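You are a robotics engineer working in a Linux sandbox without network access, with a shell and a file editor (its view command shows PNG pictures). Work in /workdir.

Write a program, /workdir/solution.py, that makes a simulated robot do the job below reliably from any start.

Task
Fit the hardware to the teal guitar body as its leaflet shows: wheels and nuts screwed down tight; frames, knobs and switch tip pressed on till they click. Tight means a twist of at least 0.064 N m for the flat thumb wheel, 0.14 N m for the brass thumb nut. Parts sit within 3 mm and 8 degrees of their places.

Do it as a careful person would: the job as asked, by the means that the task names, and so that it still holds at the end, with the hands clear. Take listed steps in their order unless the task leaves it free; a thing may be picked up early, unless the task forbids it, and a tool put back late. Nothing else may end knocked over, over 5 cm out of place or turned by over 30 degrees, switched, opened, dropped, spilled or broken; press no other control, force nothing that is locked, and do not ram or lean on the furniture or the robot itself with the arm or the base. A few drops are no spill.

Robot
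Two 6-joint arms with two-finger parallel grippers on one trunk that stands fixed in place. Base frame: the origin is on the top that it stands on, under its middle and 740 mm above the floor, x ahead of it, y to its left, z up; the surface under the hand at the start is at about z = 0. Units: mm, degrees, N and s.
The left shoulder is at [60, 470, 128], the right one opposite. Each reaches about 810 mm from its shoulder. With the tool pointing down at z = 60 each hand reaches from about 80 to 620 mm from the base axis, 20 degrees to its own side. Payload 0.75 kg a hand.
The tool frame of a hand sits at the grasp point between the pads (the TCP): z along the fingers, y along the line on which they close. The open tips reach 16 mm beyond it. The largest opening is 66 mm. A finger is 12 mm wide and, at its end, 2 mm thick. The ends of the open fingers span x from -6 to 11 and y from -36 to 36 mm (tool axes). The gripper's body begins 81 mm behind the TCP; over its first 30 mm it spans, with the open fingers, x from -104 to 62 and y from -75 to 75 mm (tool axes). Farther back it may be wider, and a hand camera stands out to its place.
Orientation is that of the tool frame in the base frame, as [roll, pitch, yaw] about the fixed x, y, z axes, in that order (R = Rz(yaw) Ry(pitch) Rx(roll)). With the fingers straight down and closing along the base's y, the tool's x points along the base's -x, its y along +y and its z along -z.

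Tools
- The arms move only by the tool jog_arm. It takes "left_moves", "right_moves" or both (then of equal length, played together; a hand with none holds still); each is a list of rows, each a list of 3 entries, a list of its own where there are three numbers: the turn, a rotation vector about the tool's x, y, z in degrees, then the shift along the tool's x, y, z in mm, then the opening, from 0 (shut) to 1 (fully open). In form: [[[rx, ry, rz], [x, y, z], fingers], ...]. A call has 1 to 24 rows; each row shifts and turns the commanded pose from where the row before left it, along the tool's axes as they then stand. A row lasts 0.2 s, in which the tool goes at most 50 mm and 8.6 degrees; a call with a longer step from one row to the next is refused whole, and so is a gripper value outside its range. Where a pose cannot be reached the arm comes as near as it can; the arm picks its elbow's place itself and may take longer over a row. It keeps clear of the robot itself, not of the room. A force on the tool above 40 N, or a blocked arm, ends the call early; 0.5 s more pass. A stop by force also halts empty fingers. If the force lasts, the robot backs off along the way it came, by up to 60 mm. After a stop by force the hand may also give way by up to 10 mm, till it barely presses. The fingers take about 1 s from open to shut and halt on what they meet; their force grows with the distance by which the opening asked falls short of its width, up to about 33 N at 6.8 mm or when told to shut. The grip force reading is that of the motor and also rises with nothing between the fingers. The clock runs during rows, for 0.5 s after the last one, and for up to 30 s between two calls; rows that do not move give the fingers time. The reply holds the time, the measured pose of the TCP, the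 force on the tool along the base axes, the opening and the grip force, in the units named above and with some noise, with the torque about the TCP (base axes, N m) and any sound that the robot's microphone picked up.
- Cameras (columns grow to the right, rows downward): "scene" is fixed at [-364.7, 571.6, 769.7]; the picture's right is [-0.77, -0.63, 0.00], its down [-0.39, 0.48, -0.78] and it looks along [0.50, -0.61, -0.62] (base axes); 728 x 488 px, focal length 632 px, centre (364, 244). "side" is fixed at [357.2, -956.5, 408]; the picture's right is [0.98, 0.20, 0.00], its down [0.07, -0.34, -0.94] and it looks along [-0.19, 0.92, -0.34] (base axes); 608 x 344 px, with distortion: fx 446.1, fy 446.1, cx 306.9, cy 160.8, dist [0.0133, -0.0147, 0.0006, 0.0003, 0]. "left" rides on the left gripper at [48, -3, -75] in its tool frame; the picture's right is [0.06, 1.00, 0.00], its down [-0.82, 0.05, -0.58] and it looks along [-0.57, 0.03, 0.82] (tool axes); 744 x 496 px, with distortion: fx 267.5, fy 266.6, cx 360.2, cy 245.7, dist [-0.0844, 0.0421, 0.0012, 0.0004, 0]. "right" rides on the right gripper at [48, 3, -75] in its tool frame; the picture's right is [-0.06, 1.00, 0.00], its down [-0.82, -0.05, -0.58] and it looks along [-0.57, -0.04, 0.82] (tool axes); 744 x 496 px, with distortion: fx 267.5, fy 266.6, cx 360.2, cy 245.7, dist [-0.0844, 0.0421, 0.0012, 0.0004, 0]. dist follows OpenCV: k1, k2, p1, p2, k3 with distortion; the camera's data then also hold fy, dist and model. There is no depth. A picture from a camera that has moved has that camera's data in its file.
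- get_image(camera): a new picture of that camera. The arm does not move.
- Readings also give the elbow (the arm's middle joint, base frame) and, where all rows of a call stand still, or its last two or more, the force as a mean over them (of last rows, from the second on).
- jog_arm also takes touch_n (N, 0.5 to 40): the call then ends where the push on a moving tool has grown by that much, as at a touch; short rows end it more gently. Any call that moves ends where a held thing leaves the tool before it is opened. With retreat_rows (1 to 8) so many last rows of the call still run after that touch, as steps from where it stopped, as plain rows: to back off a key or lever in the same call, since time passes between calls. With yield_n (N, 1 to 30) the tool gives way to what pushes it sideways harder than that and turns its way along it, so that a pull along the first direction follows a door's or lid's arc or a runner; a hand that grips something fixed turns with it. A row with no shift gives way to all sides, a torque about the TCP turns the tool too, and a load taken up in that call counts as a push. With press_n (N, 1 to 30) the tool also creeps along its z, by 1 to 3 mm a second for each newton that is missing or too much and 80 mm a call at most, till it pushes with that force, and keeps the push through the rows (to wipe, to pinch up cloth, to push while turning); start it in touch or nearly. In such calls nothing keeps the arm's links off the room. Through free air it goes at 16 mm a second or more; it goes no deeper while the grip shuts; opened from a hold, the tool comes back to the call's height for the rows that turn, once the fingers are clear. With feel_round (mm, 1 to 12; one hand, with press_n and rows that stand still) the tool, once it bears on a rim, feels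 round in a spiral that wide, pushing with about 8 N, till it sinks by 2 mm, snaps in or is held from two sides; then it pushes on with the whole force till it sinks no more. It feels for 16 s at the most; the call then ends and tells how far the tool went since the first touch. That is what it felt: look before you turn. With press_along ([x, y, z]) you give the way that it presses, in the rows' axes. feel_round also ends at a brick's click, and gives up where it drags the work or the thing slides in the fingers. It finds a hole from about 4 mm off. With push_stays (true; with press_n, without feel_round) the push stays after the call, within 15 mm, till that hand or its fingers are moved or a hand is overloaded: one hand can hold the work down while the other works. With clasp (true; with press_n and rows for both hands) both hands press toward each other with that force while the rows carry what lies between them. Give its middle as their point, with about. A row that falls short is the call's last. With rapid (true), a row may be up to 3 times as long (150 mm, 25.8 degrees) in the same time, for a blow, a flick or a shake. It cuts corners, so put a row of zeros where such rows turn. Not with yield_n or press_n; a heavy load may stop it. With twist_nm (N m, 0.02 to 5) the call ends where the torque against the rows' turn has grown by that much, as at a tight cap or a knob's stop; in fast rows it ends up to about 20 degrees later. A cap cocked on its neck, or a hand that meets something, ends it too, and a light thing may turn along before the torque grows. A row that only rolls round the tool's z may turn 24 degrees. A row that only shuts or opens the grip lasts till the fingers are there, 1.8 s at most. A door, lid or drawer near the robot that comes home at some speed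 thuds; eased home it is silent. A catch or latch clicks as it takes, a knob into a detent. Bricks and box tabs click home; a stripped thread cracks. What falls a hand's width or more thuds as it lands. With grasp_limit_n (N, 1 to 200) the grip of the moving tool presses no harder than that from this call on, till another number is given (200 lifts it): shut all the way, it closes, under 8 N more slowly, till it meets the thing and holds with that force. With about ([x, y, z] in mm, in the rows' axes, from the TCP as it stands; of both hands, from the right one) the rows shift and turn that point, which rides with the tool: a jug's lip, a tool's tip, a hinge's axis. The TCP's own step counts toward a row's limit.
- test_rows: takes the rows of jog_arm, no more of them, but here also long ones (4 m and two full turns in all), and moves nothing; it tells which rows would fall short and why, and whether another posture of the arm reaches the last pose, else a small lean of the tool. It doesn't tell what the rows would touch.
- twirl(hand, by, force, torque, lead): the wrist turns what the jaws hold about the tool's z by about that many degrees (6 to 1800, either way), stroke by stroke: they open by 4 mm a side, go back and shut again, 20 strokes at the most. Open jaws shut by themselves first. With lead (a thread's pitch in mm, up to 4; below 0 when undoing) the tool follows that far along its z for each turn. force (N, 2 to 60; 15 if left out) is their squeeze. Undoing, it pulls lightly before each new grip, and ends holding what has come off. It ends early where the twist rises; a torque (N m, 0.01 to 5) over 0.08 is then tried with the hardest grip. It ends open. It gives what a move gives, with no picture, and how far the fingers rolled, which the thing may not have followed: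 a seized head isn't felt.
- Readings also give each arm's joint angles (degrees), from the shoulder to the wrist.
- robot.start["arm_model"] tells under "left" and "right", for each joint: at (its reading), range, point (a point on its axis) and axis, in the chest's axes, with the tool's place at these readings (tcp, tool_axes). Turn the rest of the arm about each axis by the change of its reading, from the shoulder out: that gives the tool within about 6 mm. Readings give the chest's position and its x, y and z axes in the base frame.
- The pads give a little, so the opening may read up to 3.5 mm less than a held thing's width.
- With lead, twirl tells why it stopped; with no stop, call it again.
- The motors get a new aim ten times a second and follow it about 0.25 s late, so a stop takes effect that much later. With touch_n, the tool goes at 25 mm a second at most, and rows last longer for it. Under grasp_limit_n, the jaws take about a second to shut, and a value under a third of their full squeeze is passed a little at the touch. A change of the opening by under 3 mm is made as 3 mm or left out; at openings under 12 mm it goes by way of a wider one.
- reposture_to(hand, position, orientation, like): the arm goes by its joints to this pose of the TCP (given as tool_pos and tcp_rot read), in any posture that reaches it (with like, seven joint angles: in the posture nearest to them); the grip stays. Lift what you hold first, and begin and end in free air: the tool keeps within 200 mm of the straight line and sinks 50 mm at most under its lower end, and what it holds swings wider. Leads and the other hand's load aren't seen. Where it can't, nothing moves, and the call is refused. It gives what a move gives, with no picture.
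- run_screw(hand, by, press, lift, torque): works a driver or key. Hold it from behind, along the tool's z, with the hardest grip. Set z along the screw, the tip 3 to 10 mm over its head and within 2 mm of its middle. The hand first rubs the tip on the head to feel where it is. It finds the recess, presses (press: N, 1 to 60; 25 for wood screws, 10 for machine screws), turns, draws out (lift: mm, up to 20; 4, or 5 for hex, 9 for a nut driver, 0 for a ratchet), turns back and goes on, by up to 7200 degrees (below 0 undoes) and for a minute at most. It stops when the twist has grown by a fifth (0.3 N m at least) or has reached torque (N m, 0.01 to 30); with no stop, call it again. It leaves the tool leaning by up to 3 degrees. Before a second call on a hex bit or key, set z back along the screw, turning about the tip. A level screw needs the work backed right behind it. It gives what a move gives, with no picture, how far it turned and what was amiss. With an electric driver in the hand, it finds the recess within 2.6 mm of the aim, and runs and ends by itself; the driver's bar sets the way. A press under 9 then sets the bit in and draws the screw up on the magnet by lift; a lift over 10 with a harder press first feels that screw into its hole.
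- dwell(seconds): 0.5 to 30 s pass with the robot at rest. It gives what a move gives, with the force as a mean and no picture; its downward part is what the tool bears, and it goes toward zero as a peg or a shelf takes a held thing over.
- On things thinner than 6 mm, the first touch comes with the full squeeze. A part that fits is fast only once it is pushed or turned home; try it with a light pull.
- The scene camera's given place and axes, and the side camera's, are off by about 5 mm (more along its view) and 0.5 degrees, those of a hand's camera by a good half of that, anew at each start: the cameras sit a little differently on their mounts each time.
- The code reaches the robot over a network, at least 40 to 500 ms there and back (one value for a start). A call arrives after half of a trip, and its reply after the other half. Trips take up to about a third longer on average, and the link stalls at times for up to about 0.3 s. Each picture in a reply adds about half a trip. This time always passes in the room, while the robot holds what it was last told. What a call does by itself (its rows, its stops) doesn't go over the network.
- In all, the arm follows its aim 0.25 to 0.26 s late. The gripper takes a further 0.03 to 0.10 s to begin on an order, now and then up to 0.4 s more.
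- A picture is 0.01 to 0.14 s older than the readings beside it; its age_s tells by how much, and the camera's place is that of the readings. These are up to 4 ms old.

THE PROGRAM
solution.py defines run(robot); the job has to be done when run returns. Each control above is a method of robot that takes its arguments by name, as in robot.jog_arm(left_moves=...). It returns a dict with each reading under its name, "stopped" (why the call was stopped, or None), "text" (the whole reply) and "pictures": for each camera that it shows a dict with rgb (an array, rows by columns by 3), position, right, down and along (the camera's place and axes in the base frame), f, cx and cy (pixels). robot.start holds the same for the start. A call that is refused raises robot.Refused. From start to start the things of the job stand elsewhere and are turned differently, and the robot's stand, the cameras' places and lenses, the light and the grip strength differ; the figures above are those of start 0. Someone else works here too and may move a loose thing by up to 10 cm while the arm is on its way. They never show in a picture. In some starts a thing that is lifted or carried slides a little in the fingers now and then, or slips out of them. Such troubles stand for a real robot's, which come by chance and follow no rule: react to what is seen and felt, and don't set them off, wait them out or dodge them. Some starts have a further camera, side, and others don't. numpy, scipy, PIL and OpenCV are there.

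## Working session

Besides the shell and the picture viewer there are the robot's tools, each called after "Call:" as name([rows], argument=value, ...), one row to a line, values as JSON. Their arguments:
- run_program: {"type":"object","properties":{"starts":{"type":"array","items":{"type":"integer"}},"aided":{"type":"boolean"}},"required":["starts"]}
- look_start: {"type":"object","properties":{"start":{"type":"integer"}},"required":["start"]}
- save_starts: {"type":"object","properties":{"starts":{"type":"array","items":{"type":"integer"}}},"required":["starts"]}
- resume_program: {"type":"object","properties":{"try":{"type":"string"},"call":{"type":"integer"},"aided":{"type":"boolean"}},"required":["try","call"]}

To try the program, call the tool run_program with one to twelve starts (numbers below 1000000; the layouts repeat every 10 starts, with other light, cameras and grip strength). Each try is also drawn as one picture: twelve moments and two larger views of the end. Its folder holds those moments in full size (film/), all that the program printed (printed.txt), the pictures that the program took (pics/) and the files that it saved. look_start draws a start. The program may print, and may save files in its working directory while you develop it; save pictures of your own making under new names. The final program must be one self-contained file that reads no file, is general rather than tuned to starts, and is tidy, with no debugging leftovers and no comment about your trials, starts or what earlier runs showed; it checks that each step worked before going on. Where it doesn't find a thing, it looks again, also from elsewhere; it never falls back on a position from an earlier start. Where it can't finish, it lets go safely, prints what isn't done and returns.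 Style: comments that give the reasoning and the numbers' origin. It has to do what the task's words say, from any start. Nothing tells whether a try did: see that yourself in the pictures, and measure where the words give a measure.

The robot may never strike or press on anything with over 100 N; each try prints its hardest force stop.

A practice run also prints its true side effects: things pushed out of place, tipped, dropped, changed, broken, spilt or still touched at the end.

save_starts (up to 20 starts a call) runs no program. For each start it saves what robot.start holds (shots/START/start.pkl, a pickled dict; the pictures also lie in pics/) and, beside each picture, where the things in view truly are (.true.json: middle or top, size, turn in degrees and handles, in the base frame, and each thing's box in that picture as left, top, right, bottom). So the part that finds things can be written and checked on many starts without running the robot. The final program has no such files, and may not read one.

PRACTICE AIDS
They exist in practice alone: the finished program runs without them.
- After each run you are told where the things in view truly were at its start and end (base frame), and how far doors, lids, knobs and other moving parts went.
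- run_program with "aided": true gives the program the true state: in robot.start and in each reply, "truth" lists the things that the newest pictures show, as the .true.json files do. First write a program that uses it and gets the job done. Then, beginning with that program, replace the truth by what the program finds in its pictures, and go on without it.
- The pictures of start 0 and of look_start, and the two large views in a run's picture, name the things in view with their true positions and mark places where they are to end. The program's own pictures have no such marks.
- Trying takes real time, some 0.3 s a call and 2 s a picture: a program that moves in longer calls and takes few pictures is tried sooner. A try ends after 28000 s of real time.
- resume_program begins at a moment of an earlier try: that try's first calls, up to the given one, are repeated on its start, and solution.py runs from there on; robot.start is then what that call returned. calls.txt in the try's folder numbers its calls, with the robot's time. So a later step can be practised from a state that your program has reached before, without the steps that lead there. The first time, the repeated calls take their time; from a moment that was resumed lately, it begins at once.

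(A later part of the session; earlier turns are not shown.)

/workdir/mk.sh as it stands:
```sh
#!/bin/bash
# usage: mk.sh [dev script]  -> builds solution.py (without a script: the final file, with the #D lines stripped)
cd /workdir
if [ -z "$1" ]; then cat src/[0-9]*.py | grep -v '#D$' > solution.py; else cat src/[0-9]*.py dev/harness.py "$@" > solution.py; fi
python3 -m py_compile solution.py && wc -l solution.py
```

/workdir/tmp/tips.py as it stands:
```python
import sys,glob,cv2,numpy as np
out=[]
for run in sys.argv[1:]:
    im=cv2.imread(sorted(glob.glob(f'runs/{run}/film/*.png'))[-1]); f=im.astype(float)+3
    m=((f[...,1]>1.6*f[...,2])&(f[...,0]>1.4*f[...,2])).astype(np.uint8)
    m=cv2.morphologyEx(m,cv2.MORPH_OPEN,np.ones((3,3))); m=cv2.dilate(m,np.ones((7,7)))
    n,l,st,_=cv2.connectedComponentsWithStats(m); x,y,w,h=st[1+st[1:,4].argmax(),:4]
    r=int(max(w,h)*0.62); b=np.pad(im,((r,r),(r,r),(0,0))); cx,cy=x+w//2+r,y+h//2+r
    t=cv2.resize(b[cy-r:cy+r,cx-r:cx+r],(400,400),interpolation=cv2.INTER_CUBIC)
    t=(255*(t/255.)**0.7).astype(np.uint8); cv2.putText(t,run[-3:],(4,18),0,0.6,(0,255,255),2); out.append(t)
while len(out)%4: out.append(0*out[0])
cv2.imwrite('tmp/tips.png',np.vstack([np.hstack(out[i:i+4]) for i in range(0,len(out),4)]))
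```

Call:
run_program(starts=[110,263,251,238,14,27,36,49], aided=true)

```text
start 110: the program ran to its end; ended at 327 s after 255 calls; force stops 0; side effects: none; picture: runs/052_start110/film.png
truly, at the start (base frame, mm): silver pickup middle [85.0, 195.0, 17.0], turned 68.0 degrees; black pickup middle [299.0, 231.0, 17.0], turned -29.0 degrees; silver bridge middle [535.0, -346.0, 7.0], turned 93.0 degrees; black tailpiece middle [77.0, -309.0, 6.0], turned -106.0 degrees; black switch ring middle [432.0, 236.0, 16.0], turned -91.0 degrees; white pickguard middle [432.0, 341.0, 16.0], turned -91.0 degrees; cream pickup frame middle [195.0, 278.0, 5.0], turned -61.0 degrees; cream pickup frame middle [315.0, 328.0, 5.0], turned -68.0 degrees; flat thumb wheel middle [363.0, -298.0, 15.0], turned -94.0 degrees; brass thumb nut middle [266.0, -422.0, 6.0], turned -98.0 degrees; flat thumb wheel middle [418.0, -302.0, 15.0], turned -94.0 degrees; brass thumb nut middle [332.0, -426.0, 12.0], turned 137.0 degrees; gold guitar knob middle [191.0, -454.0, 8.0], turned -104.0 degrees; gold guitar knob middle [245.0, -258.0, 8.0], turned -179.0 degrees; black guitar knob middle [138.0, -103.0, 8.0], turned 57.0 degrees; black guitar knob middle [520.0, -270.0, 8.0], turned 73.0 degrees
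truly, at the end (base frame, mm): silver pickup middle [85.0, 195.0, 17.0], turned 68.0 degrees; black pickup middle [299.0, 231.0, 17.0], turned -29.0 degrees; silver bridge middle [535.0, -346.0, 7.0], turned 93.0 degrees; black tailpiece middle [77.0, -309.0, 6.0], turned -106.0 degrees; black switch ring middle [432.0, 236.0, 16.0], turned -91.0 degrees; white pickguard middle [432.0, 341.0, 16.0], turned -91.0 degrees; cream pickup frame middle [195.0, 278.0, 5.0], turned -61.0 degrees; cream pickup frame middle [315.0, 328.0, 5.0], turned -68.0 degrees; flat thumb wheel middle [363.0, -298.0, 15.0], turned -94.0 degrees; brass thumb nut middle [266.0, -422.0, 6.0], turned -98.0 degrees; flat thumb wheel middle [418.0, -302.0, 15.0], turned -94.0 degrees; brass thumb nut middle [332.0, -426.0, 12.0], turned 137.0 degrees; gold guitar knob middle [191.0, -454.0, 8.0], turned -104.0 degrees; gold guitar knob middle [245.0, -258.0, 8.0], turned -179.0 degrees; black guitar knob middle [138.0, -103.0, 8.0], turned 57.0 degrees; black guitar knob middle [520.0, -270.0, 8.0], turned 73.0 degrees

start 263: the program ran to its end; ended at 445 s after 269 calls; force stops 0; side effects: none; picture: runs/052_start263/film.png
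truly, at the start (base frame, mm): silver pickup middle [136.0, 221.0, 17.0], turned -84.0 degrees; black pickup middle [259.0, 302.0, 17.0], turned -7.0 degrees; silver bridge middle [537.0, -322.0, 7.0], turned -69.0 degrees; black tailpiece middle [242.0, -353.0, 6.0], turned -96.0 degrees; black switch ring middle [435.0, 235.0, 16.0], turned -93.0 degrees; white pickguard middle [438.0, 340.0, 16.0], turned -93.0 degrees; cream pickup frame middle [345.0, 242.0, 5.0], turned -91.0 degrees; cream pickup frame middle [566.0, 279.0, 5.0], turned 84.0 degrees; flat thumb wheel middle [365.0, -305.0, 15.0], turned -90.0 degrees; brass thumb nut middle [283.0, -399.0, 6.0], turned 103.0 degrees; flat thumb wheel middle [420.0, -305.0, 15.0], turned -90.0 degrees; brass thumb nut middle [231.0, -453.0, 6.0], turned 74.0 degrees; gold guitar knob middle [133.0, -142.0, 8.0], turned 61.0 degrees; gold guitar knob middle [291.0, -302.0, 8.0], turned -88.0 degrees; black guitar knob middle [9.0, -281.0, 8.0], turned -73.0 degrees; black guitar knob middle [36.0, -175.0, 8.0], turned -143.0 degrees
truly, at the end (base frame, mm): silver pickup middle [136.0, 221.0, 17.0], turned -84.0 degrees; black pickup middle [259.0, 302.0, 17.0], turned -7.0 degrees; silver bridge middle [537.0, -322.0, 7.0], turned -69.0 degrees; black tailpiece middle [242.0, -353.0, 6.0], turned -96.0 degrees; black switch ring middle [435.0, 235.0, 16.0], turned -93.0 degrees; white pickguard middle [438.0, 340.0, 16.0], turned -93.0 degrees; cream pickup frame middle [345.0, 242.0, 5.0], turned -91.0 degrees; cream pickup frame middle [566.0, 279.0, 5.0], turned 84.0 degrees; flat thumb wheel middle [365.0, -305.0, 15.0], turned -90.0 degrees; brass thumb nut middle [283.0, -399.0, 6.0], turned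 103.0 degrees; flat thumb wheel middle [420.0, -305.0, 15.0], turned -90.0 degrees; brass thumb nut middle [231.0, -453.0, 6.0], turned 74.0 degrees; gold guitar knob middle [133.0, -142.0, 8.0], turned 61.0 degrees; gold guitar knob middle [291.0, -302.0, 8.0], turned -88.0 degrees; black guitar knob middle [9.0, -281.0, 8.0], turned -73.0 degrees; black guitar knob middle [36.0, -175.0, 8.0], turned -143.0 degrees

start 251: the program ran to its end; ended at 382 s after 289 calls; force stops 0; side effects: none; picture: runs/052_start251/film.png
truly, at the start (base frame, mm): silver pickup middle [317.0, 229.0, 17.0], turned -28.0 degrees; black pickup middle [203.0, 268.0, 17.0], turned -9.0 degrees; silver bridge middle [135.0, -20.0, 7.0], turned 168.0 degrees; black tailpiece middle [255.0, -274.0, 6.0], turned -74.0 degrees; black switch ring middle [450.0, 240.0, 16.0], turned -90.0 degrees; white pickguard middle [448.0, 345.0, 16.0], turned -90.0 degrees; cream pickup frame middle [558.0, 315.0, 5.0], turned 170.0 degrees; cream pickup frame middle [293.0, 336.0, 5.0], turned -142.0 degrees; flat thumb wheel middle [355.0, -311.0, 15.0], turned -92.0 degrees; brass thumb nut middle [544.0, -246.0, 6.0], turned -36.0 degrees; flat thumb wheel middle [410.0, -313.0, 15.0], turned -92.0 degrees; brass thumb nut middle [72.0, -254.0, 6.0], turned 99.0 degrees; gold guitar knob middle [604.0, -350.0, 8.0], turned -155.0 degrees; gold guitar knob middle [47.0, -192.0, 8.0], turned -124.0 degrees; black guitar knob middle [133.0, -267.0, 8.0], turned -155.0 degrees; black guitar knob middle [521.0, -364.0, 8.0], turned -93.0 degrees
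truly, at the end (base frame, mm): silver pickup middle [317.0, 229.0, 17.0], turned -28.0 degrees; black pickup middle [203.0, 268.0, 17.0], turned -9.0 degrees; silver bridge middle [135.0, -20.0, 7.0], turned 168.0 degrees; black tailpiece middle [255.0, -274.0, 6.0], turned -74.0 degrees; black switch ring middle [450.0, 240.0, 16.0], turned -90.0 degrees; white pickguard middle [448.0, 345.0, 16.0], turned -90.0 degrees; cream pickup frame middle [558.0, 315.0, 5.0], turned 170.0 degrees; cream pickup frame middle [293.0, 336.0, 5.0], turned -142.0 degrees; flat thumb wheel middle [355.0, -311.0, 15.0], turned -92.0 degrees; brass thumb nut middle [544.0, -246.0, 6.0], turned -36.0 degrees; flat thumb wheel middle [410.0, -313.0, 15.0], turned -92.0 degrees; brass thumb nut middle [72.0, -254.0, 6.0], turned 99.0 degrees; gold guitar knob middle [604.0, -350.0, 8.0], turned -155.0 degrees; gold guitar knob middle [47.0, -192.0, 8.0], turned -124.0 degrees; black guitar knob middle [133.0, -267.0, 8.0], turned -155.0 degrees; black guitar knob middle [521.0, -364.0, 8.0], turned -93.0 degrees

start 238: the program ran to its end; ended at 321 s after 266 calls; force stops 0; side effects: none; picture: runs/052_start238/film.png
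truly, at the start (base frame, mm): silver pickup middle [96.0, 89.0, 17.0], turned -127.0 degrees; black pickup middle [95.0, 297.0, 17.0], turned -166.0 degrees; silver bridge middle [249.0, -443.0, 7.0], turned 172.0 degrees; black tailpiece middle [247.0, -293.0, 6.0], turned 143.0 degrees; black switch ring middle [516.0, 269.0, 16.0], turned -63.0 degrees; white pickguard middle [467.0, 361.0, 16.0], turned -63.0 degrees; cream pickup frame middle [262.0, 274.0, 5.0], turned -91.0 degrees; cream pickup frame middle [375.0, 326.0, 5.0], turned 6.0 degrees; flat thumb wheel middle [332.0, -317.0, 15.0], turned -87.0 degrees; brass thumb nut middle [518.0, -317.0, 6.0], turned 167.0 degrees; flat thumb wheel middle [386.0, -314.0, 15.0], turned -87.0 degrees; brass thumb nut middle [383.0, -448.0, 12.0], turned -165.0 degrees; gold guitar knob middle [27.0, -160.0, 8.0], turned 134.0 degrees; gold guitar knob middle [124.0, -153.0, 8.0], turned -51.0 degrees; black guitar knob middle [172.0, -267.0, 8.0], turned -52.0 degrees; black guitar knob middle [63.0, -291.0, 8.0], turned 115.0 degrees
truly, at the end (base frame, mm): silver pickup middle [96.0, 89.0, 17.0], turned -127.0 degrees; black pickup middle [95.0, 297.0, 17.0], turned -166.0 degrees; silver bridge middle [249.0, -443.0, 7.0], turned 172.0 degrees; black tailpiece middle [247.0, -293.0, 6.0], turned 143.0 degrees; black switch ring middle [516.0, 269.0, 16.0], turned -63.0 degrees; white pickguard middle [467.0, 361.0, 16.0], turned -63.0 degrees; cream pickup frame middle [262.0, 274.0, 5.0], turned -91.0 degrees; cream pickup frame middle [375.0, 326.0, 5.0], turned 6.0 degrees; flat thumb wheel middle [332.0, -317.0, 15.0], turned -87.0 degrees; brass thumb nut middle [518.0, -317.0, 6.0], turned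 167.0 degrees; flat thumb wheel middle [386.0, -314.0, 15.0], turned -87.0 degrees; brass thumb nut middle [383.0, -448.0, 12.0], turned -165.0 degrees; gold guitar knob middle [27.0, -160.0, 8.0], turned 134.0 degrees; gold guitar knob middle [124.0, -153.0, 8.0], turned -51.0 degrees; black guitar knob middle [172.0, -267.0, 8.0], turned -52.0 degrees; black guitar knob middle [63.0, -291.0, 8.0], turned 115.0 degrees

start 14: the program ran to its end; ended at 409 s after 306 calls; force stops 0; side effects: none; picture: runs/052_start14/film.png
truly, at the start (base frame, mm): silver pickup middle [112.0, 203.0, 17.0], turned 78.0 degrees; black pickup middle [263.0, 373.0, 17.0], turned -59.0 degrees; silver bridge middle [294.0, -290.0, 7.0], turned -63.0 degrees; black tailpiece middle [551.0, -361.0, 6.0], turned 5.0 degrees; black switch ring middle [479.0, 267.0, 16.0], turned -116.0 degrees; white pickguard middle [524.0, 362.0, 16.0], turned -116.0 degrees; cream pickup frame middle [354.0, 309.0, 5.0], turned 6.0 degrees; cream pickup frame middle [218.0, 280.0, 5.0], turned 65.0 degrees; flat thumb wheel middle [381.0, -333.0, 15.0], turned -91.0 degrees; brass thumb nut middle [206.0, -387.0, 6.0], turned 111.0 degrees; flat thumb wheel middle [436.0, -333.0, 15.0], turned -91.0 degrees; brass thumb nut middle [437.0, -433.0, 12.0], turned 139.0 degrees; gold guitar knob middle [118.0, -204.0, 8.0], turned 89.0 degrees; gold guitar knob middle [45.0, -307.0, 8.0], turned 28.0 degrees; black guitar knob middle [311.0, -416.0, 8.0], turned 12.0 degrees; black guitar knob middle [152.0, -317.0, 8.0], turned 23.0 degrees
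truly, at the end (base frame, mm): silver pickup middle [112.0, 203.0, 17.0], turned 78.0 degrees; black pickup middle [263.0, 373.0, 17.0], turned -59.0 degrees; silver bridge middle [294.0, -290.0, 7.0], turned -63.0 degrees; black tailpiece middle [551.0, -361.0, 6.0], turned 5.0 degrees; black switch ring middle [479.0, 267.0, 16.0], turned -116.0 degrees; white pickguard middle [524.0, 362.0, 16.0], turned -116.0 degrees; cream pickup frame middle [354.0, 309.0, 5.0], turned 6.0 degrees; cream pickup frame middle [218.0, 280.0, 5.0], turned 65.0 degrees; flat thumb wheel middle [379.0, -330.0, 15.0], turned -91.0 degrees; brass thumb nut middle [206.0, -387.0, 6.0], turned 111.0 degrees; flat thumb wheel middle [434.0, -331.0, 15.0], turned -91.0 degrees; brass thumb nut middle [434.0, -431.0, 12.0], turned 138.0 degrees; gold guitar knob middle [118.0, -204.0, 8.0], turned 89.0 degrees; gold guitar knob middle [45.0, -307.0, 8.0], turned 28.0 degrees; black guitar knob middle [311.0, -416.0, 8.0], turned 12.0 degrees; black guitar knob middle [152.0, -317.0, 8.0], turned 23.0 degrees

start 27: the program ran to its end; ended at 303 s after 242 calls; force stops 0; side effects: none; picture: runs/052_start27/film.png
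truly, at the start (base frame, mm): silver pickup middle [244.0, 285.0, 17.0], turned -107.0 degrees; black pickup middle [29.0, 142.0, 17.0], turned -146.0 degrees; silver bridge middle [254.0, -284.0, 7.0], turned -100.0 degrees; black tailpiece middle [256.0, -332.0, 6.0], turned -89.0 degrees; black switch ring middle [453.0, 262.0, 16.0], turned -96.0 degrees; white pickguard middle [463.0, 366.0, 16.0], turned -96.0 degrees; cream pickup frame middle [352.0, 229.0, 5.0], turned -86.0 degrees; cream pickup frame middle [336.0, 323.0, 5.0], turned -174.0 degrees; flat thumb wheel middle [377.0, -333.0, 15.0], turned -80.0 degrees; brass thumb nut middle [72.0, -223.0, 6.0], turned 127.0 degrees; flat thumb wheel middle [432.0, -324.0, 15.0], turned -80.0 degrees; brass thumb nut middle [423.0, -446.0, 12.0], turned -120.0 degrees; gold guitar knob middle [546.0, -351.0, 8.0], turned -14.0 degrees; gold guitar knob middle [268.0, -444.0, 8.0], turned -33.0 degrees; black guitar knob middle [151.0, -120.0, 8.0], turned 11.0 degrees; black guitar knob middle [189.0, -380.0, 8.0], turned -100.0 degrees
truly, at the end (base frame, mm): silver pickup middle [244.0, 285.0, 17.0], turned -107.0 degrees; black pickup middle [29.0, 142.0, 17.0], turned -146.0 degrees; silver bridge middle [254.0, -284.0, 7.0], turned -100.0 degrees; black tailpiece middle [200.0, -336.0, 6.0], turned -89.0 degrees; black switch ring middle [453.0, 262.0, 16.0], turned -96.0 degrees; white pickguard middle [463.0, 366.0, 16.0], turned -96.0 degrees; cream pickup frame middle [352.0, 229.0, 5.0], turned -86.0 degrees; cream pickup frame middle [336.0, 323.0, 5.0], turned -174.0 degrees; flat thumb wheel middle [377.0, -333.0, 15.0], turned -80.0 degrees; brass thumb nut middle [72.0, -223.0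, 6.0], turned 127.0 degrees; flat thumb wheel middle [432.0, -324.0, 15.0], turned -80.0 degrees; brass thumb nut middle [423.0, -446.0, 12.0], turned -120.0 degrees; gold guitar knob middle [546.0, -351.0, 8.0], turned -14.0 degrees; gold guitar knob middle [268.0, -444.0, 8.0], turned -33.0 degrees; black guitar knob middle [151.0, -120.0, 8.0], turned 11.0 degrees; black guitar knob middle [189.0, -380.0, 8.0], turned -100.0 degrees

start 36: the program ran to its end; ended at 262 s after 219 calls; force stops 0; side effects: none; picture: runs/052_start36/film.png
truly, at the start (base frame, mm): silver pickup middle [227.0, 369.0, 17.0], turned 91.0 degrees; black pickup middle [566.0, 329.0, 17.0], turned 13.0 degrees; silver bridge middle [89.0, -123.0, 7.0], turned 156.0 degrees; black tailpiece middle [322.0, -268.0, 6.0], turned -101.0 degrees; black switch ring middle [367.0, 238.0, 16.0], turned -116.0 degrees; white pickguard middle [411.0, 333.0, 16.0], turned -116.0 degrees; cream pickup frame middle [113.0, 111.0, 5.0], turned -130.0 degrees; cream pickup frame middle [69.0, 235.0, 5.0], turned -50.0 degrees; flat thumb wheel middle [362.0, -347.0, 15.0], turned -82.0 degrees; brass thumb nut middle [516.0, -291.0, 6.0], turned -20.0 degrees; flat thumb wheel middle [416.0, -339.0, 15.0], turned -82.0 degrees; brass thumb nut middle [556.0, -419.0, 6.0], turned -85.0 degrees; gold guitar knob middle [155.0, -223.0, 8.0], turned -96.0 degrees; gold guitar knob middle [285.0, -445.0, 8.0], turned -165.0 degrees; black guitar knob middle [27.0, -316.0, 8.0], turned 139.0 degrees; black guitar knob middle [267.0, -354.0, 8.0], turned -40.0 degrees
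truly, at the end (base frame, mm): silver pickup middle [227.0, 369.0, 17.0], turned 91.0 degrees; black pickup middle [566.0, 329.0, 17.0], turned 13.0 degrees; silver bridge middle [89.0, -123.0, 7.0], turned 156.0 degrees; black tailpiece middle [322.0, -268.0, 6.0], turned -101.0 degrees; black switch ring middle [367.0, 238.0, 16.0], turned -116.0 degrees; white pickguard middle [411.0, 333.0, 16.0], turned -116.0 degrees; cream pickup frame middle [113.0, 111.0, 5.0], turned -130.0 degrees; cream pickup frame middle [69.0, 235.0, 5.0], turned -50.0 degrees; flat thumb wheel middle [362.0, -347.0, 15.0], turned -82.0 degrees; brass thumb nut middle [516.0, -291.0, 6.0], turned -20.0 degrees; flat thumb wheel middle [416.0, -339.0, 15.0], turned -82.0 degrees; brass thumb nut middle [556.0, -419.0, 6.0], turned -85.0 degrees; gold guitar knob middle [155.0, -223.0, 8.0], turned -96.0 degrees; gold guitar knob middle [285.0, -445.0, 8.0], turned -165.0 degrees; black guitar knob middle [27.0, -316.0, 8.0], turned 139.0 degrees; black guitar knob middle [267.0, -354.0, 8.0], turned -40.0 degrees

start 49: the program ran to its end; ended at 361 s after 293 calls; force stops 0; side effects: none; picture: runs/052_start49/film.png
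truly, at the start (base frame, mm): silver pickup middle [64.0, 274.0, 17.0], turned 21.0 degrees; black pickup middle [87.0, 90.0, 17.0], turned -35.0 degrees; silver bridge middle [501.0, -380.0, 7.0], turned 24.0 degrees; black tailpiece middle [116.0, -132.0, 6.0], turned 70.0 degrees; black switch ring middle [504.0, 257.0, 16.0], turned -111.0 degrees; white pickguard middle [540.0, 356.0, 16.0], turned -111.0 degrees; cream pickup frame middle [289.0, 254.0, 5.0], turned 94.0 degrees; cream pickup frame middle [240.0, 384.0, 5.0], turned 112.0 degrees; flat thumb wheel middle [334.0, -330.0, 15.0], turned -94.0 degrees; brass thumb nut middle [319.0, -426.0, 12.0], turned 142.0 degrees; flat thumb wheel middle [388.0, -333.0, 15.0], turned -94.0 degrees; brass thumb nut middle [386.0, -266.0, 6.0], turned -103.0 degrees; gold guitar knob middle [257.0, -292.0, 8.0], turned -178.0 degrees; gold guitar knob middle [303.0, -266.0, 8.0], turned -24.0 degrees; black guitar knob middle [478.0, -459.0, 8.0], turned -63.0 degrees; black guitar knob middle [140.0, -280.0, 8.0], turned -59.0 degrees
truly, at the end (base frame, mm): silver pickup middle [64.0, 274.0, 17.0], turned 21.0 degrees; black pickup middle [87.0, 90.0, 17.0], turned -35.0 degrees; silver bridge middle [501.0, -380.0, 7.0], turned 24.0 degrees; black tailpiece middle [116.0, -132.0, 6.0], turned 70.0 degrees; black switch ring middle [504.0, 257.0, 16.0], turned -111.0 degrees; white pickguard middle [540.0, 356.0, 16.0], turned -111.0 degrees; cream pickup frame middle [289.0, 254.0, 5.0], turned 94.0 degrees; cream pickup frame middle [240.0, 384.0, 5.0], turned 112.0 degrees; flat thumb wheel middle [334.0, -330.0, 15.0], turned -94.0 degrees; brass thumb nut middle [319.0, -426.0, 12.0], turned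 142.0 degrees; flat thumb wheel middle [388.0, -333.0, 15.0], turned -94.0 degrees; brass thumb nut middle [386.0, -266.0, 6.0], turned -103.0 degrees; gold guitar knob middle [257.0, -292.0, 8.0], turned -178.0 degrees; gold guitar knob middle [303.0, -266.0, 8.0], turned -24.0 degrees; black guitar knob middle [478.0, -459.0, 8.0], turned -63.0 degrees; black guitar knob middle [140.0, -280.0, 8.0], turned -59.0 degrees
```

```bash
cd /workdir && for d in runs/052_*; do echo $d; grep -h 'peck\|hover\|lowered\|felt\|TROUBLE\|snap\|pop\|TIP DONE' $d/notes.txt | cut -c1-130; done
```

```text
runs/052_start110
[236] hover [-0.56  0.16  1.89]
[248]   <  heard: snap
[251] peck [ 1.22 -1.28  0.32] [  0.66   1.63 -11.71] [ 2.75  0.39 10.08]
[251] lowered [  0.66   1.63 -11.71] of 10.3 
[254] TIP DONE
runs/052_start14
[272] hover [ 0.6  -0.07  1.84]
[281] peck [ 1.22 -1.29  0.32] [ 1.79  1.79 -0.66] [-1.99  5.33  7.82]
[286] peck [-1.22  1.29 -0.32] [-0.34 -4.27 -0.35] [-1.06  3.59  8.69]
[292] peck [0.47 1.73 0.13] [ 2.88 -0.22 -0.64] [ 1.89  0.08 10.54]
[300]   <  heard: snap
[302] peck [-0.47 -1.73 -0.13] [ -2.02   0.08 -11.66] [-0.04  2.77  8.96]
[302] lowered [ -2.02   0.08 -11.66] of 10.3 
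[305] TIP DONE
runs/052_start238
[234] hover [ 0.32 -0.53  4.27]
[243] peck [ 1.22 -1.29  0.32] [-0.48  0.45  0.18] [ 1.46  0.78 10.92]
[249] peck [-1.22  1.29 -0.32] [-0.32 -2.11 -0.27] [ 1.46  1.5  10.8 ]
[259]   <  heard: snap
[262] peck [0.46 1.73 0.14] [  1.02  -1.41 -11.34] [ 1.68  1.59 10.28]
[262] lowered [  1.02  -1.41 -11.34] of 10.3 
[265] TIP DONE
runs/052_start251
[205] hover [-0.2  -0.67  3.03]
[216] peck [ 1.57 -0.88  0.13] [ 0.38  0.37 -0.3 ] [ 6.03 -5.18 12.56]
[222] peck [-1.57  0.88 -0.13] [ 0.88 -1.79 -0.18] [-0.35  1.78 10.46]
[230] peck [-0.02  1.8  -0.  ] [ 0.31 -0.79 -0.42] [-2.51  4.27  8.39]
[235] peck [ 0.02 -1.8   0.  ] [-1.01  0.85 -0.19] [ 3.81 -2.43  8.97]
[241] peck [1.54 0.92 0.12] [ 1.95  0.74 -0.19] [ 4.66 -3.52 10.99]
[247] peck [-1.54 -0.92 -0.12] [-1.14 -1.85 -0.08] [0.61 0.8  7.5 ]
[253] peck [0. 0. 0.] [ 0.24 -0.08 -0.29] [ 1.77 -0.41  8.94]
[255] felt [-3.39  1.86 -0.17] [-1.6  0.7  7.9]
[257] lowered [-3.53  1.72 -0.41] of 10.3 
[257] TROUBLE it did not go onto its place
[269] hover [-0.3  -0.42  4.75]
[283] peck [ 1.57 -0.88  0.1 ] [ 0.43  2.5  -7.22] [ 1.35 -0.02  8.44]
[283] lowered [ 0.43  2.5  -7.22] of 10.3 
[285]   <  heard: snap
[285] push 16 [ 0.15  0.08 -4.35] [ 4.76 -3.88 10.66] 10.9 ['snap']
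[288] TIP DONE
runs/052_start263
[237] hover [-0.48  0.67  1.15]
[245] peck [ 1.21 -1.29  0.33] [1.82 1.59 0.69] [ 0.22  3.93 10.09]
[250] peck [-1.21  1.29 -0.33] [-0.2  -2.75  0.81] [ 1.4   0.84 10.5 ]
[256] peck [0.46 1.73 0.14] [ 1.5  -1.34  0.5 ] [-1.11  4.8   8.8 ]
[263]   <  heard: snap
[265] peck [-0.46 -1.73 -0.14] [ -0.78   1.9  -10.82] [-0.03  4.1   7.82]
[265] lowered [ -0.78   1.9  -10.82] of 10.3 
[268] TIP DONE
runs/052_start27
[231] hover [0.04 0.04 4.47]
[236]   <  heard: snap
[238] lowered [ -0.17  -0.02 -12.15] of 10.3 
[241] TIP DONE
runs/052_start36
[208] hover [-0.61 -0.91  3.  ]
[212]   <  heard: snap
[215] lowered [ -0.65  -0.21 -12.1 ] of 10.3 
[218] TIP DONE
runs/052_start49
[282] hover [0.32 1.04 4.79]
[287]   <  heard: snap
[289] lowered [  0.28  -0.17 -11.95] of 10.3 
[292] TIP DONE
```

```bash
cd /workdir && ./mk.sh && cp solution.py old/final_d.py && rm -rf old/src_d && cp -r src old/src_d && md5sum solution.py && awk 'length>110' solution.py | wc -l && grep -n "note(\|crop(\|truth\|#D\|pickle\|open(" solution.py | head; python3 -c "import ast;ast.parse(open('solution.py').read())"; python3 -m pyflakes solution.py 2>/dev/null | head
```

```text
2636 solution.py
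9bb6b1eb9549578e94f6f1b09e1e56e0  solution.py
0
```

Call:
run_program(starts=[270,271,272,273,274,275,276,277])

```text
start 270: the program ran to its end; ended at 1530 s after 1169 calls; force stops 0; side effects: none; picture: runs/053_start270/film.png
truly, at the start (base frame, mm): silver pickup middle [85.0, 195.0, 17.0], turned 68.0 degrees; black pickup middle [299.0, 231.0, 17.0], turned -29.0 degrees; silver bridge middle [535.0, -346.0, 7.0], turned 93.0 degrees; black tailpiece middle [77.0, -309.0, 6.0], turned -106.0 degrees; black switch ring middle [432.0, 236.0, 16.0], turned -91.0 degrees; white pickguard middle [432.0, 341.0, 16.0], turned -91.0 degrees; cream pickup frame middle [195.0, 278.0, 5.0], turned -61.0 degrees; cream pickup frame middle [315.0, 328.0, 5.0], turned -68.0 degrees; flat thumb wheel middle [363.0, -298.0, 15.0], turned -94.0 degrees; brass thumb nut middle [266.0, -422.0, 6.0], turned -98.0 degrees; flat thumb wheel middle [418.0, -302.0, 15.0], turned -94.0 degrees; brass thumb nut middle [332.0, -426.0, 12.0], turned 137.0 degrees; gold guitar knob middle [191.0, -454.0, 8.0], turned -104.0 degrees; gold guitar knob middle [245.0, -258.0, 8.0], turned -179.0 degrees; black guitar knob middle [138.0, -103.0, 8.0], turned 57.0 degrees; black guitar knob middle [520.0, -270.0, 8.0], turned 73.0 degrees
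truly, at the end (base frame, mm): silver pickup middle [340.0, 28.0, 41.0], turned -90.0 degrees; black pickup middle [339.0, -58.0, 41.0], turned 91.0 degrees; silver bridge middle [338.0, -104.0, 59.0], turned 90.0 degrees; black tailpiece middle [338.0, -153.0, 51.0], turned -90.0 degrees; black switch ring middle [429.0, 98.0, 44.0], turned -45.0 degrees; white pickguard middle [264.0, 42.0, 51.0], turned -91.0 degrees; cream pickup frame middle [339.0, -58.0, 47.0], turned 92.0 degrees; cream pickup frame middle [339.0, 28.0, 47.0], turned -90.0 degrees; flat thumb wheel middle [376.0, -104.0, 49.0], turned -57.0 degrees; brass thumb nut middle [380.0, -152.0, 63.0], turned -85.0 degrees; flat thumb wheel middle [302.0, -104.0, 49.0], turned -63.0 degrees; brass thumb nut middle [298.0, -152.0, 63.0], turned 163.0 degrees; gold guitar knob middle [229.0, -94.0, 52.0], turned -30.0 degrees; gold guitar knob middle [249.0, -48.0, 52.0], turned -134.0 degrees; black guitar knob middle [256.0, -188.0, 52.0], turned 177.0 degrees; black guitar knob middle [232.0, -143.0, 52.0], turned 103.0 degrees

start 271: the program ran to its end; ended at 1542 s after 1123 calls; force stops 0; side effects: none; picture: runs/053_start271/film.png
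truly, at the start (base frame, mm): silver pickup middle [317.0, 229.0, 17.0], turned -28.0 degrees; black pickup middle [203.0, 268.0, 17.0], turned -9.0 degrees; silver bridge middle [135.0, -20.0, 7.0], turned 168.0 degrees; black tailpiece middle [255.0, -274.0, 6.0], turned -74.0 degrees; black switch ring middle [450.0, 240.0, 16.0], turned -90.0 degrees; white pickguard middle [448.0, 345.0, 16.0], turned -90.0 degrees; cream pickup frame middle [558.0, 315.0, 5.0], turned 170.0 degrees; cream pickup frame middle [293.0, 336.0, 5.0], turned -142.0 degrees; flat thumb wheel middle [355.0, -311.0, 15.0], turned -92.0 degrees; brass thumb nut middle [544.0, -246.0, 6.0], turned -36.0 degrees; flat thumb wheel middle [410.0, -313.0, 15.0], turned -92.0 degrees; brass thumb nut middle [72.0, -254.0, 6.0], turned 99.0 degrees; gold guitar knob middle [604.0, -350.0, 8.0], turned -155.0 degrees; gold guitar knob middle [47.0, -192.0, 8.0], turned -124.0 degrees; black guitar knob middle [133.0, -267.0, 8.0], turned -155.0 degrees; black guitar knob middle [521.0, -364.0, 8.0], turned -93.0 degrees
truly, at the end (base frame, mm): silver pickup middle [339.0, 28.0, 41.0], turned 90.0 degrees; black pickup middle [339.0, -59.0, 41.0], turned -89.0 degrees; silver bridge middle [338.0, -105.0, 59.0], turned -90.0 degrees; black tailpiece middle [338.0, -153.0, 51.0], turned 90.0 degrees; black switch ring middle [429.0, 97.0, 44.0], turned -44.0 degrees; white pickguard middle [264.0, 41.0, 51.0], turned -91.0 degrees; cream pickup frame middle [339.0, -59.0, 47.0], turned -88.0 degrees; cream pickup frame middle [340.0, 27.0, 47.0], turned -90.0 degrees; flat thumb wheel middle [376.0, -105.0, 49.0], turned -67.0 degrees; brass thumb nut middle [380.0, -153.0, 63.0],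 turned 51.0 degrees; flat thumb wheel middle [302.0, -104.0, 49.0], turned -51.0 degrees; brass thumb nut middle [298.0, -152.0, 63.0], turned 66.0 degrees; gold guitar knob middle [249.0, -48.0, 52.0], turned 26.0 degrees; gold guitar knob middle [229.0, -94.0, 52.0], turned -48.0 degrees; black guitar knob middle [255.0, -188.0, 52.0], turned -155.0 degrees; black guitar knob middle [232.0, -143.0, 52.0], turned -47.0 degrees

start 272: the program ran to its end; ended at 1383 s after 1064 calls; force stops 1, the hardest at 40 N; side effects: none; picture: runs/053_start272/film.png
truly, at the start (base frame, mm): silver pickup middle [120.0, 267.0, 17.0], turned -97.0 degrees; black pickup middle [390.0, 264.0, 17.0], turned 2.0 degrees; silver bridge middle [71.0, -316.0, 7.0], turned -71.0 degrees; black tailpiece middle [250.0, -329.0, 6.0], turned -86.0 degrees; black switch ring middle [496.0, 251.0, 16.0], turned -88.0 degrees; white pickguard middle [489.0, 356.0, 16.0], turned -88.0 degrees; cream pickup frame middle [109.0, -3.0, 5.0], turned -113.0 degrees; cream pickup frame middle [276.0, 237.0, 5.0], turned -67.0 degrees; flat thumb wheel middle [365.0, -305.0, 15.0], turned -90.0 degrees; brass thumb nut middle [328.0, -373.0, 6.0], turned 16.0 degrees; flat thumb wheel middle [420.0, -305.0, 15.0], turned -90.0 degrees; brass thumb nut middle [180.0, -263.0, 6.0], turned -74.0 degrees; gold guitar knob middle [521.0, -454.0, 8.0], turned 127.0 degrees; gold guitar knob middle [136.0, -186.0, 8.0], turned -154.0 degrees; black guitar knob middle [545.0, -348.0, 8.0], turned 35.0 degrees; black guitar knob middle [183.0, -383.0, 8.0], turned 148.0 degrees
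truly, at the end (base frame, mm): silver pickup middle [339.0, 28.0, 41.0], turned -91.0 degrees; black pickup middle [338.0, -59.0, 41.0], turned -90.0 degrees; silver bridge middle [338.0, -104.0, 59.0], turned -90.0 degrees; black tailpiece middle [338.0, -153.0, 51.0], turned -91.0 degrees; black switch ring middle [429.0, 97.0, 44.0], turned -42.0 degrees; white pickguard middle [264.0, 42.0, 51.0], turned -91.0 degrees; cream pickup frame middle [339.0, -59.0, 47.0], turned -89.0 degrees; cream pickup frame middle [339.0, 27.0, 47.0], turned -91.0 degrees; flat thumb wheel middle [375.0, -105.0, 49.0], turned -67.0 degrees; brass thumb nut middle [379.0, -153.0, 63.0], turned 49.0 degrees; flat thumb wheel middle [301.0, -104.0, 49.0], turned -54.0 degrees; brass thumb nut middle [297.0, -152.0, 63.0], turned -90.0 degrees; gold guitar knob middle [249.0, -48.0, 52.0], turned -159.0 degrees; gold guitar knob middle [228.0, -94.0, 52.0], turned -65.0 degrees; black guitar knob middle [231.0, -143.0, 52.0], turned 93.0 degrees; black guitar knob middle [255.0, -188.0, 52.0], turned 177.0 degrees

start 273: the program ran to its end; ended at 1379 s after 1101 calls; force stops 0; side effects: none; picture: runs/053_start273/film.png
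truly, at the start (base frame, mm): silver pickup middle [136.0, 221.0, 17.0], turned -84.0 degrees; black pickup middle [259.0, 302.0, 17.0], turned -7.0 degrees; silver bridge middle [537.0, -322.0, 7.0], turned -69.0 degrees; black tailpiece middle [242.0, -353.0, 6.0], turned -96.0 degrees; black switch ring middle [434.0, 235.0, 16.0], turned -93.0 degrees; white pickguard middle [438.0, 340.0, 16.0], turned -93.0 degrees; cream pickup frame middle [345.0, 242.0, 5.0], turned -91.0 degrees; cream pickup frame middle [566.0, 279.0, 5.0], turned 84.0 degrees; flat thumb wheel middle [365.0, -305.0, 15.0], turned -90.0 degrees; brass thumb nut middle [283.0, -399.0, 6.0], turned 103.0 degrees; flat thumb wheel middle [420.0, -305.0, 15.0], turned -90.0 degrees; brass thumb nut middle [231.0, -453.0, 6.0], turned 74.0 degrees; gold guitar knob middle [133.0, -142.0, 8.0], turned 61.0 degrees; gold guitar knob middle [291.0, -302.0, 8.0], turned -88.0 degrees; black guitar knob middle [9.0, -281.0, 8.0], turned -73.0 degrees; black guitar knob middle [36.0, -175.0, 8.0], turned -143.0 degrees
truly, at the end (base frame, mm): silver pickup middle [340.0, 27.0, 41.0], turned -90.0 degrees; black pickup middle [338.0, -59.0, 41.0], turned -90.0 degrees; silver bridge middle [337.0, -105.0, 59.0], turned -91.0 degrees; black tailpiece middle [338.0, -154.0, 51.0], turned -91.0 degrees; black switch ring middle [429.0, 97.0, 44.0], turned -50.0 degrees; white pickguard middle [264.0, 42.0, 51.0], turned -91.0 degrees; cream pickup frame middle [338.0, -59.0, 47.0], turned 90.0 degrees; cream pickup frame middle [339.0, 27.0, 47.0], turned 89.0 degrees; flat thumb wheel middle [375.0, -105.0, 49.0], turned -70.0 degrees; brass thumb nut middle [297.0, -153.0, 63.0], turned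 127.0 degrees; flat thumb wheel middle [301.0, -105.0, 49.0], turned -53.0 degrees; brass thumb nut middle [379.0, -153.0, 63.0], turned 98.0 degrees; gold guitar knob middle [228.0, -94.0, 52.0], turned 135.0 degrees; gold guitar knob middle [248.0, -48.0, 52.0], turned -59.0 degrees; black guitar knob middle [254.0, -188.0, 52.0], turned -118.0 degrees; black guitar knob middle [231.0, -143.0, 52.0], turned -114.0 degrees

start 274: the program ran to its end; ended at 1369 s after 1048 calls; force stops 0; side effects: none; picture: runs/053_start274/film.png
truly, at the start (base frame, mm): silver pickup middle [112.0, 203.0, 17.0], turned 78.0 degrees; black pickup middle [263.0, 373.0, 17.0], turned -59.0 degrees; silver bridge middle [294.0, -290.0, 7.0], turned -63.0 degrees; black tailpiece middle [551.0, -361.0, 6.0], turned 5.0 degrees; black switch ring middle [479.0, 267.0, 16.0], turned -116.0 degrees; white pickguard middle [524.0, 362.0, 16.0], turned -116.0 degrees; cream pickup frame middle [354.0, 309.0, 5.0], turned 6.0 degrees; cream pickup frame middle [218.0, 280.0, 5.0], turned 65.0 degrees; flat thumb wheel middle [381.0, -333.0, 15.0], turned -91.0 degrees; brass thumb nut middle [206.0, -387.0, 6.0], turned 111.0 degrees; flat thumb wheel middle [436.0, -333.0, 15.0], turned -91.0 degrees; brass thumb nut middle [437.0, -433.0, 12.0], turned 139.0 degrees; gold guitar knob middle [118.0, -204.0, 8.0], turned 89.0 degrees; gold guitar knob middle [45.0, -307.0, 8.0], turned 28.0 degrees; black guitar knob middle [311.0, -416.0, 8.0], turned 12.0 degrees; black guitar knob middle [152.0, -317.0, 8.0], turned 23.0 degrees
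truly, at the end (base frame, mm): silver pickup middle [339.0, 28.0, 41.0], turned -90.0 degrees; black pickup middle [339.0, -59.0, 41.0], turned 91.0 degrees; silver bridge middle [339.0, -105.0, 59.0], turned -90.0 degrees; black tailpiece middle [338.0, -153.0, 51.0], turned -91.0 degrees; black switch ring middle [430.0, 97.0, 44.0], turned 138.0 degrees; white pickguard middle [264.0, 42.0, 51.0], turned -91.0 degrees; cream pickup frame middle [339.0, -59.0, 47.0], turned -88.0 degrees; cream pickup frame middle [339.0, 27.0, 47.0], turned 90.0 degrees; flat thumb wheel middle [376.0, -105.0, 49.0], turned -68.0 degrees; brass thumb nut middle [380.0, -153.0, 63.0], turned 109.0 degrees; flat thumb wheel middle [302.0, -105.0, 49.0], turned -54.0 degrees; brass thumb nut middle [298.0, -153.0, 63.0], turned 122.0 degrees; gold guitar knob middle [249.0, -49.0, 52.0], turned -165.0 degrees; gold guitar knob middle [229.0, -95.0, 52.0], turned 59.0 degrees; black guitar knob middle [232.0, -144.0, 52.0], turned 101.0 degrees; black guitar knob middle [256.0, -189.0, 52.0], turned 38.0 degrees

start 275: the program ran to its end; ended at 1978 s after 1176 calls; force stops 0; side effects: none; picture: runs/053_start275/film.png
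truly, at the start (base frame, mm): silver pickup middle [330.0, 239.0, 17.0], turned -125.0 degrees; black pickup middle [317.0, 393.0, 17.0], turned -52.0 degrees; silver bridge middle [131.0, -138.0, 7.0], turned 157.0 degrees; black tailpiece middle [515.0, -398.0, 6.0], turned 144.0 degrees; black switch ring middle [438.0, 228.0, 16.0], turned -88.0 degrees; white pickguard middle [433.0, 333.0, 16.0], turned -88.0 degrees; cream pickup frame middle [585.0, 360.0, 5.0], turned -134.0 degrees; cream pickup frame middle [147.0, 273.0, 5.0], turned 6.0 degrees; flat thumb wheel middle [365.0, -305.0, 15.0], turned -90.0 degrees; brass thumb nut middle [333.0, -442.0, 10.0], turned 66.0 degrees; flat thumb wheel middle [420.0, -305.0, 15.0], turned -90.0 degrees; brass thumb nut middle [523.0, -179.0, 6.0], turned -91.0 degrees; gold guitar knob middle [221.0, -373.0, 8.0], turned 99.0 degrees; gold guitar knob middle [154.0, -292.0, 8.0], turned 107.0 degrees; black guitar knob middle [213.0, -268.0, 8.0], turned -172.0 degrees; black guitar knob middle [261.0, -317.0, 8.0], turned 140.0 degrees
truly, at the end (base frame, mm): silver pickup middle [338.0, 25.0, 41.0], turned -91.0 degrees; black pickup middle [336.0, -61.0, 41.0], turned 89.0 degrees; silver bridge middle [335.0, -107.0, 59.0], turned 89.0 degrees; black tailpiece middle [334.0, -156.0, 51.0], turned 89.0 degrees; black switch ring middle [430.0, 92.0, 44.0], turned -45.0 degrees; white pickguard middle [263.0, 40.0, 51.0], turned -92.0 degrees; cream pickup frame middle [336.0, -62.0, 47.0], turned -90.0 degrees; cream pickup frame middle [338.0, 24.0, 47.0], turned 89.0 degrees; flat thumb wheel middle [372.0, -108.0, 49.0], turned -75.0 degrees; brass thumb nut middle [293.0, -155.0, 63.0], turned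 39.0 degrees; flat thumb wheel middle [298.0, -107.0, 49.0], turned -51.0 degrees; brass thumb nut middle [375.0, -156.0, 63.0], turned -131.0 degrees; gold guitar knob middle [225.0, -95.0, 52.0], turned 172.0 degrees; gold guitar knob middle [246.0, -50.0, 52.0], turned 105.0 degrees; black guitar knob middle [227.0, -144.0, 52.0], turned -159.0 degrees; black guitar knob middle [250.0, -190.0, 52.0], turned 167.0 degrees

start 276: the program ran to its end; ended at 2147 s after 1232 calls; force stops 0; side effects: none; picture: runs/053_start276/film.png
truly, at the start (base frame, mm): silver pickup middle [227.0, 369.0, 17.0], turned 91.0 degrees; black pickup middle [566.0, 329.0, 17.0], turned 13.0 degrees; silver bridge middle [89.0, -123.0, 7.0], turned 156.0 degrees; black tailpiece middle [322.0, -268.0, 6.0], turned -101.0 degrees; black switch ring middle [367.0, 238.0, 16.0], turned -116.0 degrees; white pickguard middle [411.0, 333.0, 16.0], turned -116.0 degrees; cream pickup frame middle [113.0, 111.0, 5.0], turned -130.0 degrees; cream pickup frame middle [69.0, 235.0, 5.0], turned -50.0 degrees; flat thumb wheel middle [362.0, -347.0, 15.0], turned -82.0 degrees; brass thumb nut middle [516.0, -291.0, 6.0], turned -20.0 degrees; flat thumb wheel middle [416.0, -339.0, 15.0], turned -82.0 degrees; brass thumb nut middle [556.0, -419.0, 6.0], turned -85.0 degrees; gold guitar knob middle [155.0, -223.0, 8.0], turned -96.0 degrees; gold guitar knob middle [285.0, -445.0, 8.0], turned -165.0 degrees; black guitar knob middle [27.0, -316.0, 8.0], turned 139.0 degrees; black guitar knob middle [267.0, -354.0, 8.0], turned -40.0 degrees
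truly, at the end (base frame, mm): silver pickup middle [338.0, 26.0, 41.0], turned 90.0 degrees; black pickup middle [337.0, -60.0, 41.0], turned 89.0 degrees; silver bridge middle [336.0, -106.0, 59.0], turned 90.0 degrees; black tailpiece middle [336.0, -154.0, 51.0], turned -91.0 degrees; black switch ring middle [428.0, 95.0, 44.0], turned -15.0 degrees; white pickguard middle [263.0, 41.0, 51.0], turned -91.0 degrees; cream pickup frame middle [337.0, -60.0, 47.0], turned 89.0 degrees; cream pickup frame middle [338.0, 26.0, 47.0], turned 91.0 degrees; flat thumb wheel middle [373.0, -107.0, 49.0], turned -68.0 degrees; brass thumb nut middle [377.0, -155.0, 63.0], turned 108.0 degrees; flat thumb wheel middle [299.0, -106.0, 49.0], turned -40.0 degrees; brass thumb nut middle [295.0, -154.0, 63.0], turned -45.0 degrees; gold guitar knob middle [247.0, -49.0, 52.0], turned -110.0 degrees; gold guitar knob middle [227.0, -95.0, 52.0], turned -91.0 degrees; black guitar knob middle [252.0, -189.0, 52.0], turned 150.0 degrees; black guitar knob middle [229.0, -144.0, 52.0], turned -130.0 degrees

start 277: the program ran to its end; ended at 1824 s after 1135 calls; force stops 0; side effects: none; picture: runs/053_start277/film.png
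truly, at the start (base frame, mm): silver pickup middle [244.0, 285.0, 17.0], turned -107.0 degrees; black pickup middle [29.0, 142.0, 17.0], turned -146.0 degrees; silver bridge middle [254.0, -284.0, 7.0], turned -100.0 degrees; black tailpiece middle [256.0, -332.0, 6.0], turned -89.0 degrees; black switch ring middle [454.0, 262.0, 16.0], turned -96.0 degrees; white pickguard middle [463.0, 366.0, 16.0], turned -96.0 degrees; cream pickup frame middle [352.0, 229.0, 5.0], turned -86.0 degrees; cream pickup frame middle [336.0, 322.0, 5.0], turned -174.0 degrees; flat thumb wheel middle [377.0, -333.0, 15.0], turned -80.0 degrees; brass thumb nut middle [72.0, -223.0, 6.0], turned 127.0 degrees; flat thumb wheel middle [431.0, -324.0, 15.0], turned -80.0 degrees; brass thumb nut middle [423.0, -447.0, 12.0], turned -120.0 degrees; gold guitar knob middle [546.0, -351.0, 8.0], turned -14.0 degrees; gold guitar knob middle [268.0, -444.0, 8.0], turned -33.0 degrees; black guitar knob middle [151.0, -120.0, 8.0], turned 11.0 degrees; black guitar knob middle [188.0, -380.0, 8.0], turned -100.0 degrees
truly, at the end (base frame, mm): silver pickup middle [339.0, 26.0, 41.0], turned -91.0 degrees; black pickup middle [338.0, -59.0, 41.0], turned 91.0 degrees; silver bridge middle [338.0, -106.0, 59.0], turned -91.0 degrees; black tailpiece middle [337.0, -154.0, 51.0], turned -91.0 degrees; black switch ring middle [430.0, 96.0, 44.0], turned -70.0 degrees; white pickguard middle [264.0, 41.0, 51.0], turned -91.0 degrees; cream pickup frame middle [339.0, 27.0, 47.0], turned -91.0 degrees; cream pickup frame middle [339.0, -59.0, 47.0], turned 92.0 degrees; flat thumb wheel middle [375.0, -106.0, 49.0], turned -68.0 degrees; brass thumb nut middle [379.0, -154.0, 63.0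], turned 176.0 degrees; flat thumb wheel middle [301.0, -105.0, 49.0], turned -54.0 degrees; brass thumb nut middle [297.0, -153.0, 63.0], turned -92.0 degrees; gold guitar knob middle [249.0, -49.0, 52.0], turned 77.0 degrees; gold guitar knob middle [228.0, -94.0, 52.0], turned 27.0 degrees; black guitar knob middle [231.0, -143.0, 52.0], turned 27.0 degrees; black guitar knob middle [255.0, -189.0, 52.0], turned -23.0 degrees
```

```bash
cd /workdir && for d in runs/053_*; do echo "$d: $(cat $d/printed.txt | head -5)"; done; python3 tmp/tips.py $(ls runs | grep ^053); python3 tmp/episodes.py $(ls runs | grep ^053) 2>&1 | tail -30
```

```text
runs/053_start270: 
runs/053_start271: 
runs/053_start272: 
runs/053_start273: 
runs/053_start274: 
runs/053_start275: 
runs/053_start276: 
runs/053_start277: 
270 t= 652 views 5 around [ 123. -276.] | before: [(78, -304, 140), (79, -304, 123)] jogs 9 | after (76, -257, 140)
271 t= 619 views 5 around [ 119. -160.] | before: [(150, -23, 146), (155, -20, 124)] jogs 9 | after (142, -136, 142)
272 t=1102 views 5 around [ 233. -352.] | before: [(285, -377, 144), (284, -376, 128)] jogs 10 | after (273, -447, 72)
273 t=1012 views 5 around [ 252. -375.] | before: [(282, -370, 133), (281, -374, 115)] jogs 9 | after (260, -278, 70)
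274 t= 562 views 5 around [ 499. -340.] | before: [(545, -319, 136), (548, -312, 115)] jogs 11 | after (606, -311, 134)
275 t= 340 views 5 around [189. 163.] | before: [(147, 313, 143), (149, 310, 121)] jogs 11 | after (163, 219, 137)
275 t= 857 views 5 around [ 123. -193.] | before: [(112, -152, 144), (112, -154, 122)] jogs 10 | after (121, -222, 139)
276 t= 476 views 5 around [ 123. -289.] | before: [(231, -298, 94), (108, -285, 143)] jogs 1 | after (188, -303, 136)
276 t= 924 views 5 around [  97. -115.] | before: [(155, -75, 105), (155, -77, 88)] jogs 2 | after (84, -120, 152)
276 t= 979 views 5 around [  77. -259.] | before: [(84, -120, 152), (82, -120, 134)] jogs 10 | after (63, -271, 149)
277 t= 271 views 5 around [109. 225.] | before: [(122, 80, 90), (122, 81, 69)] jogs 10 | after (99, 238, 164)
```

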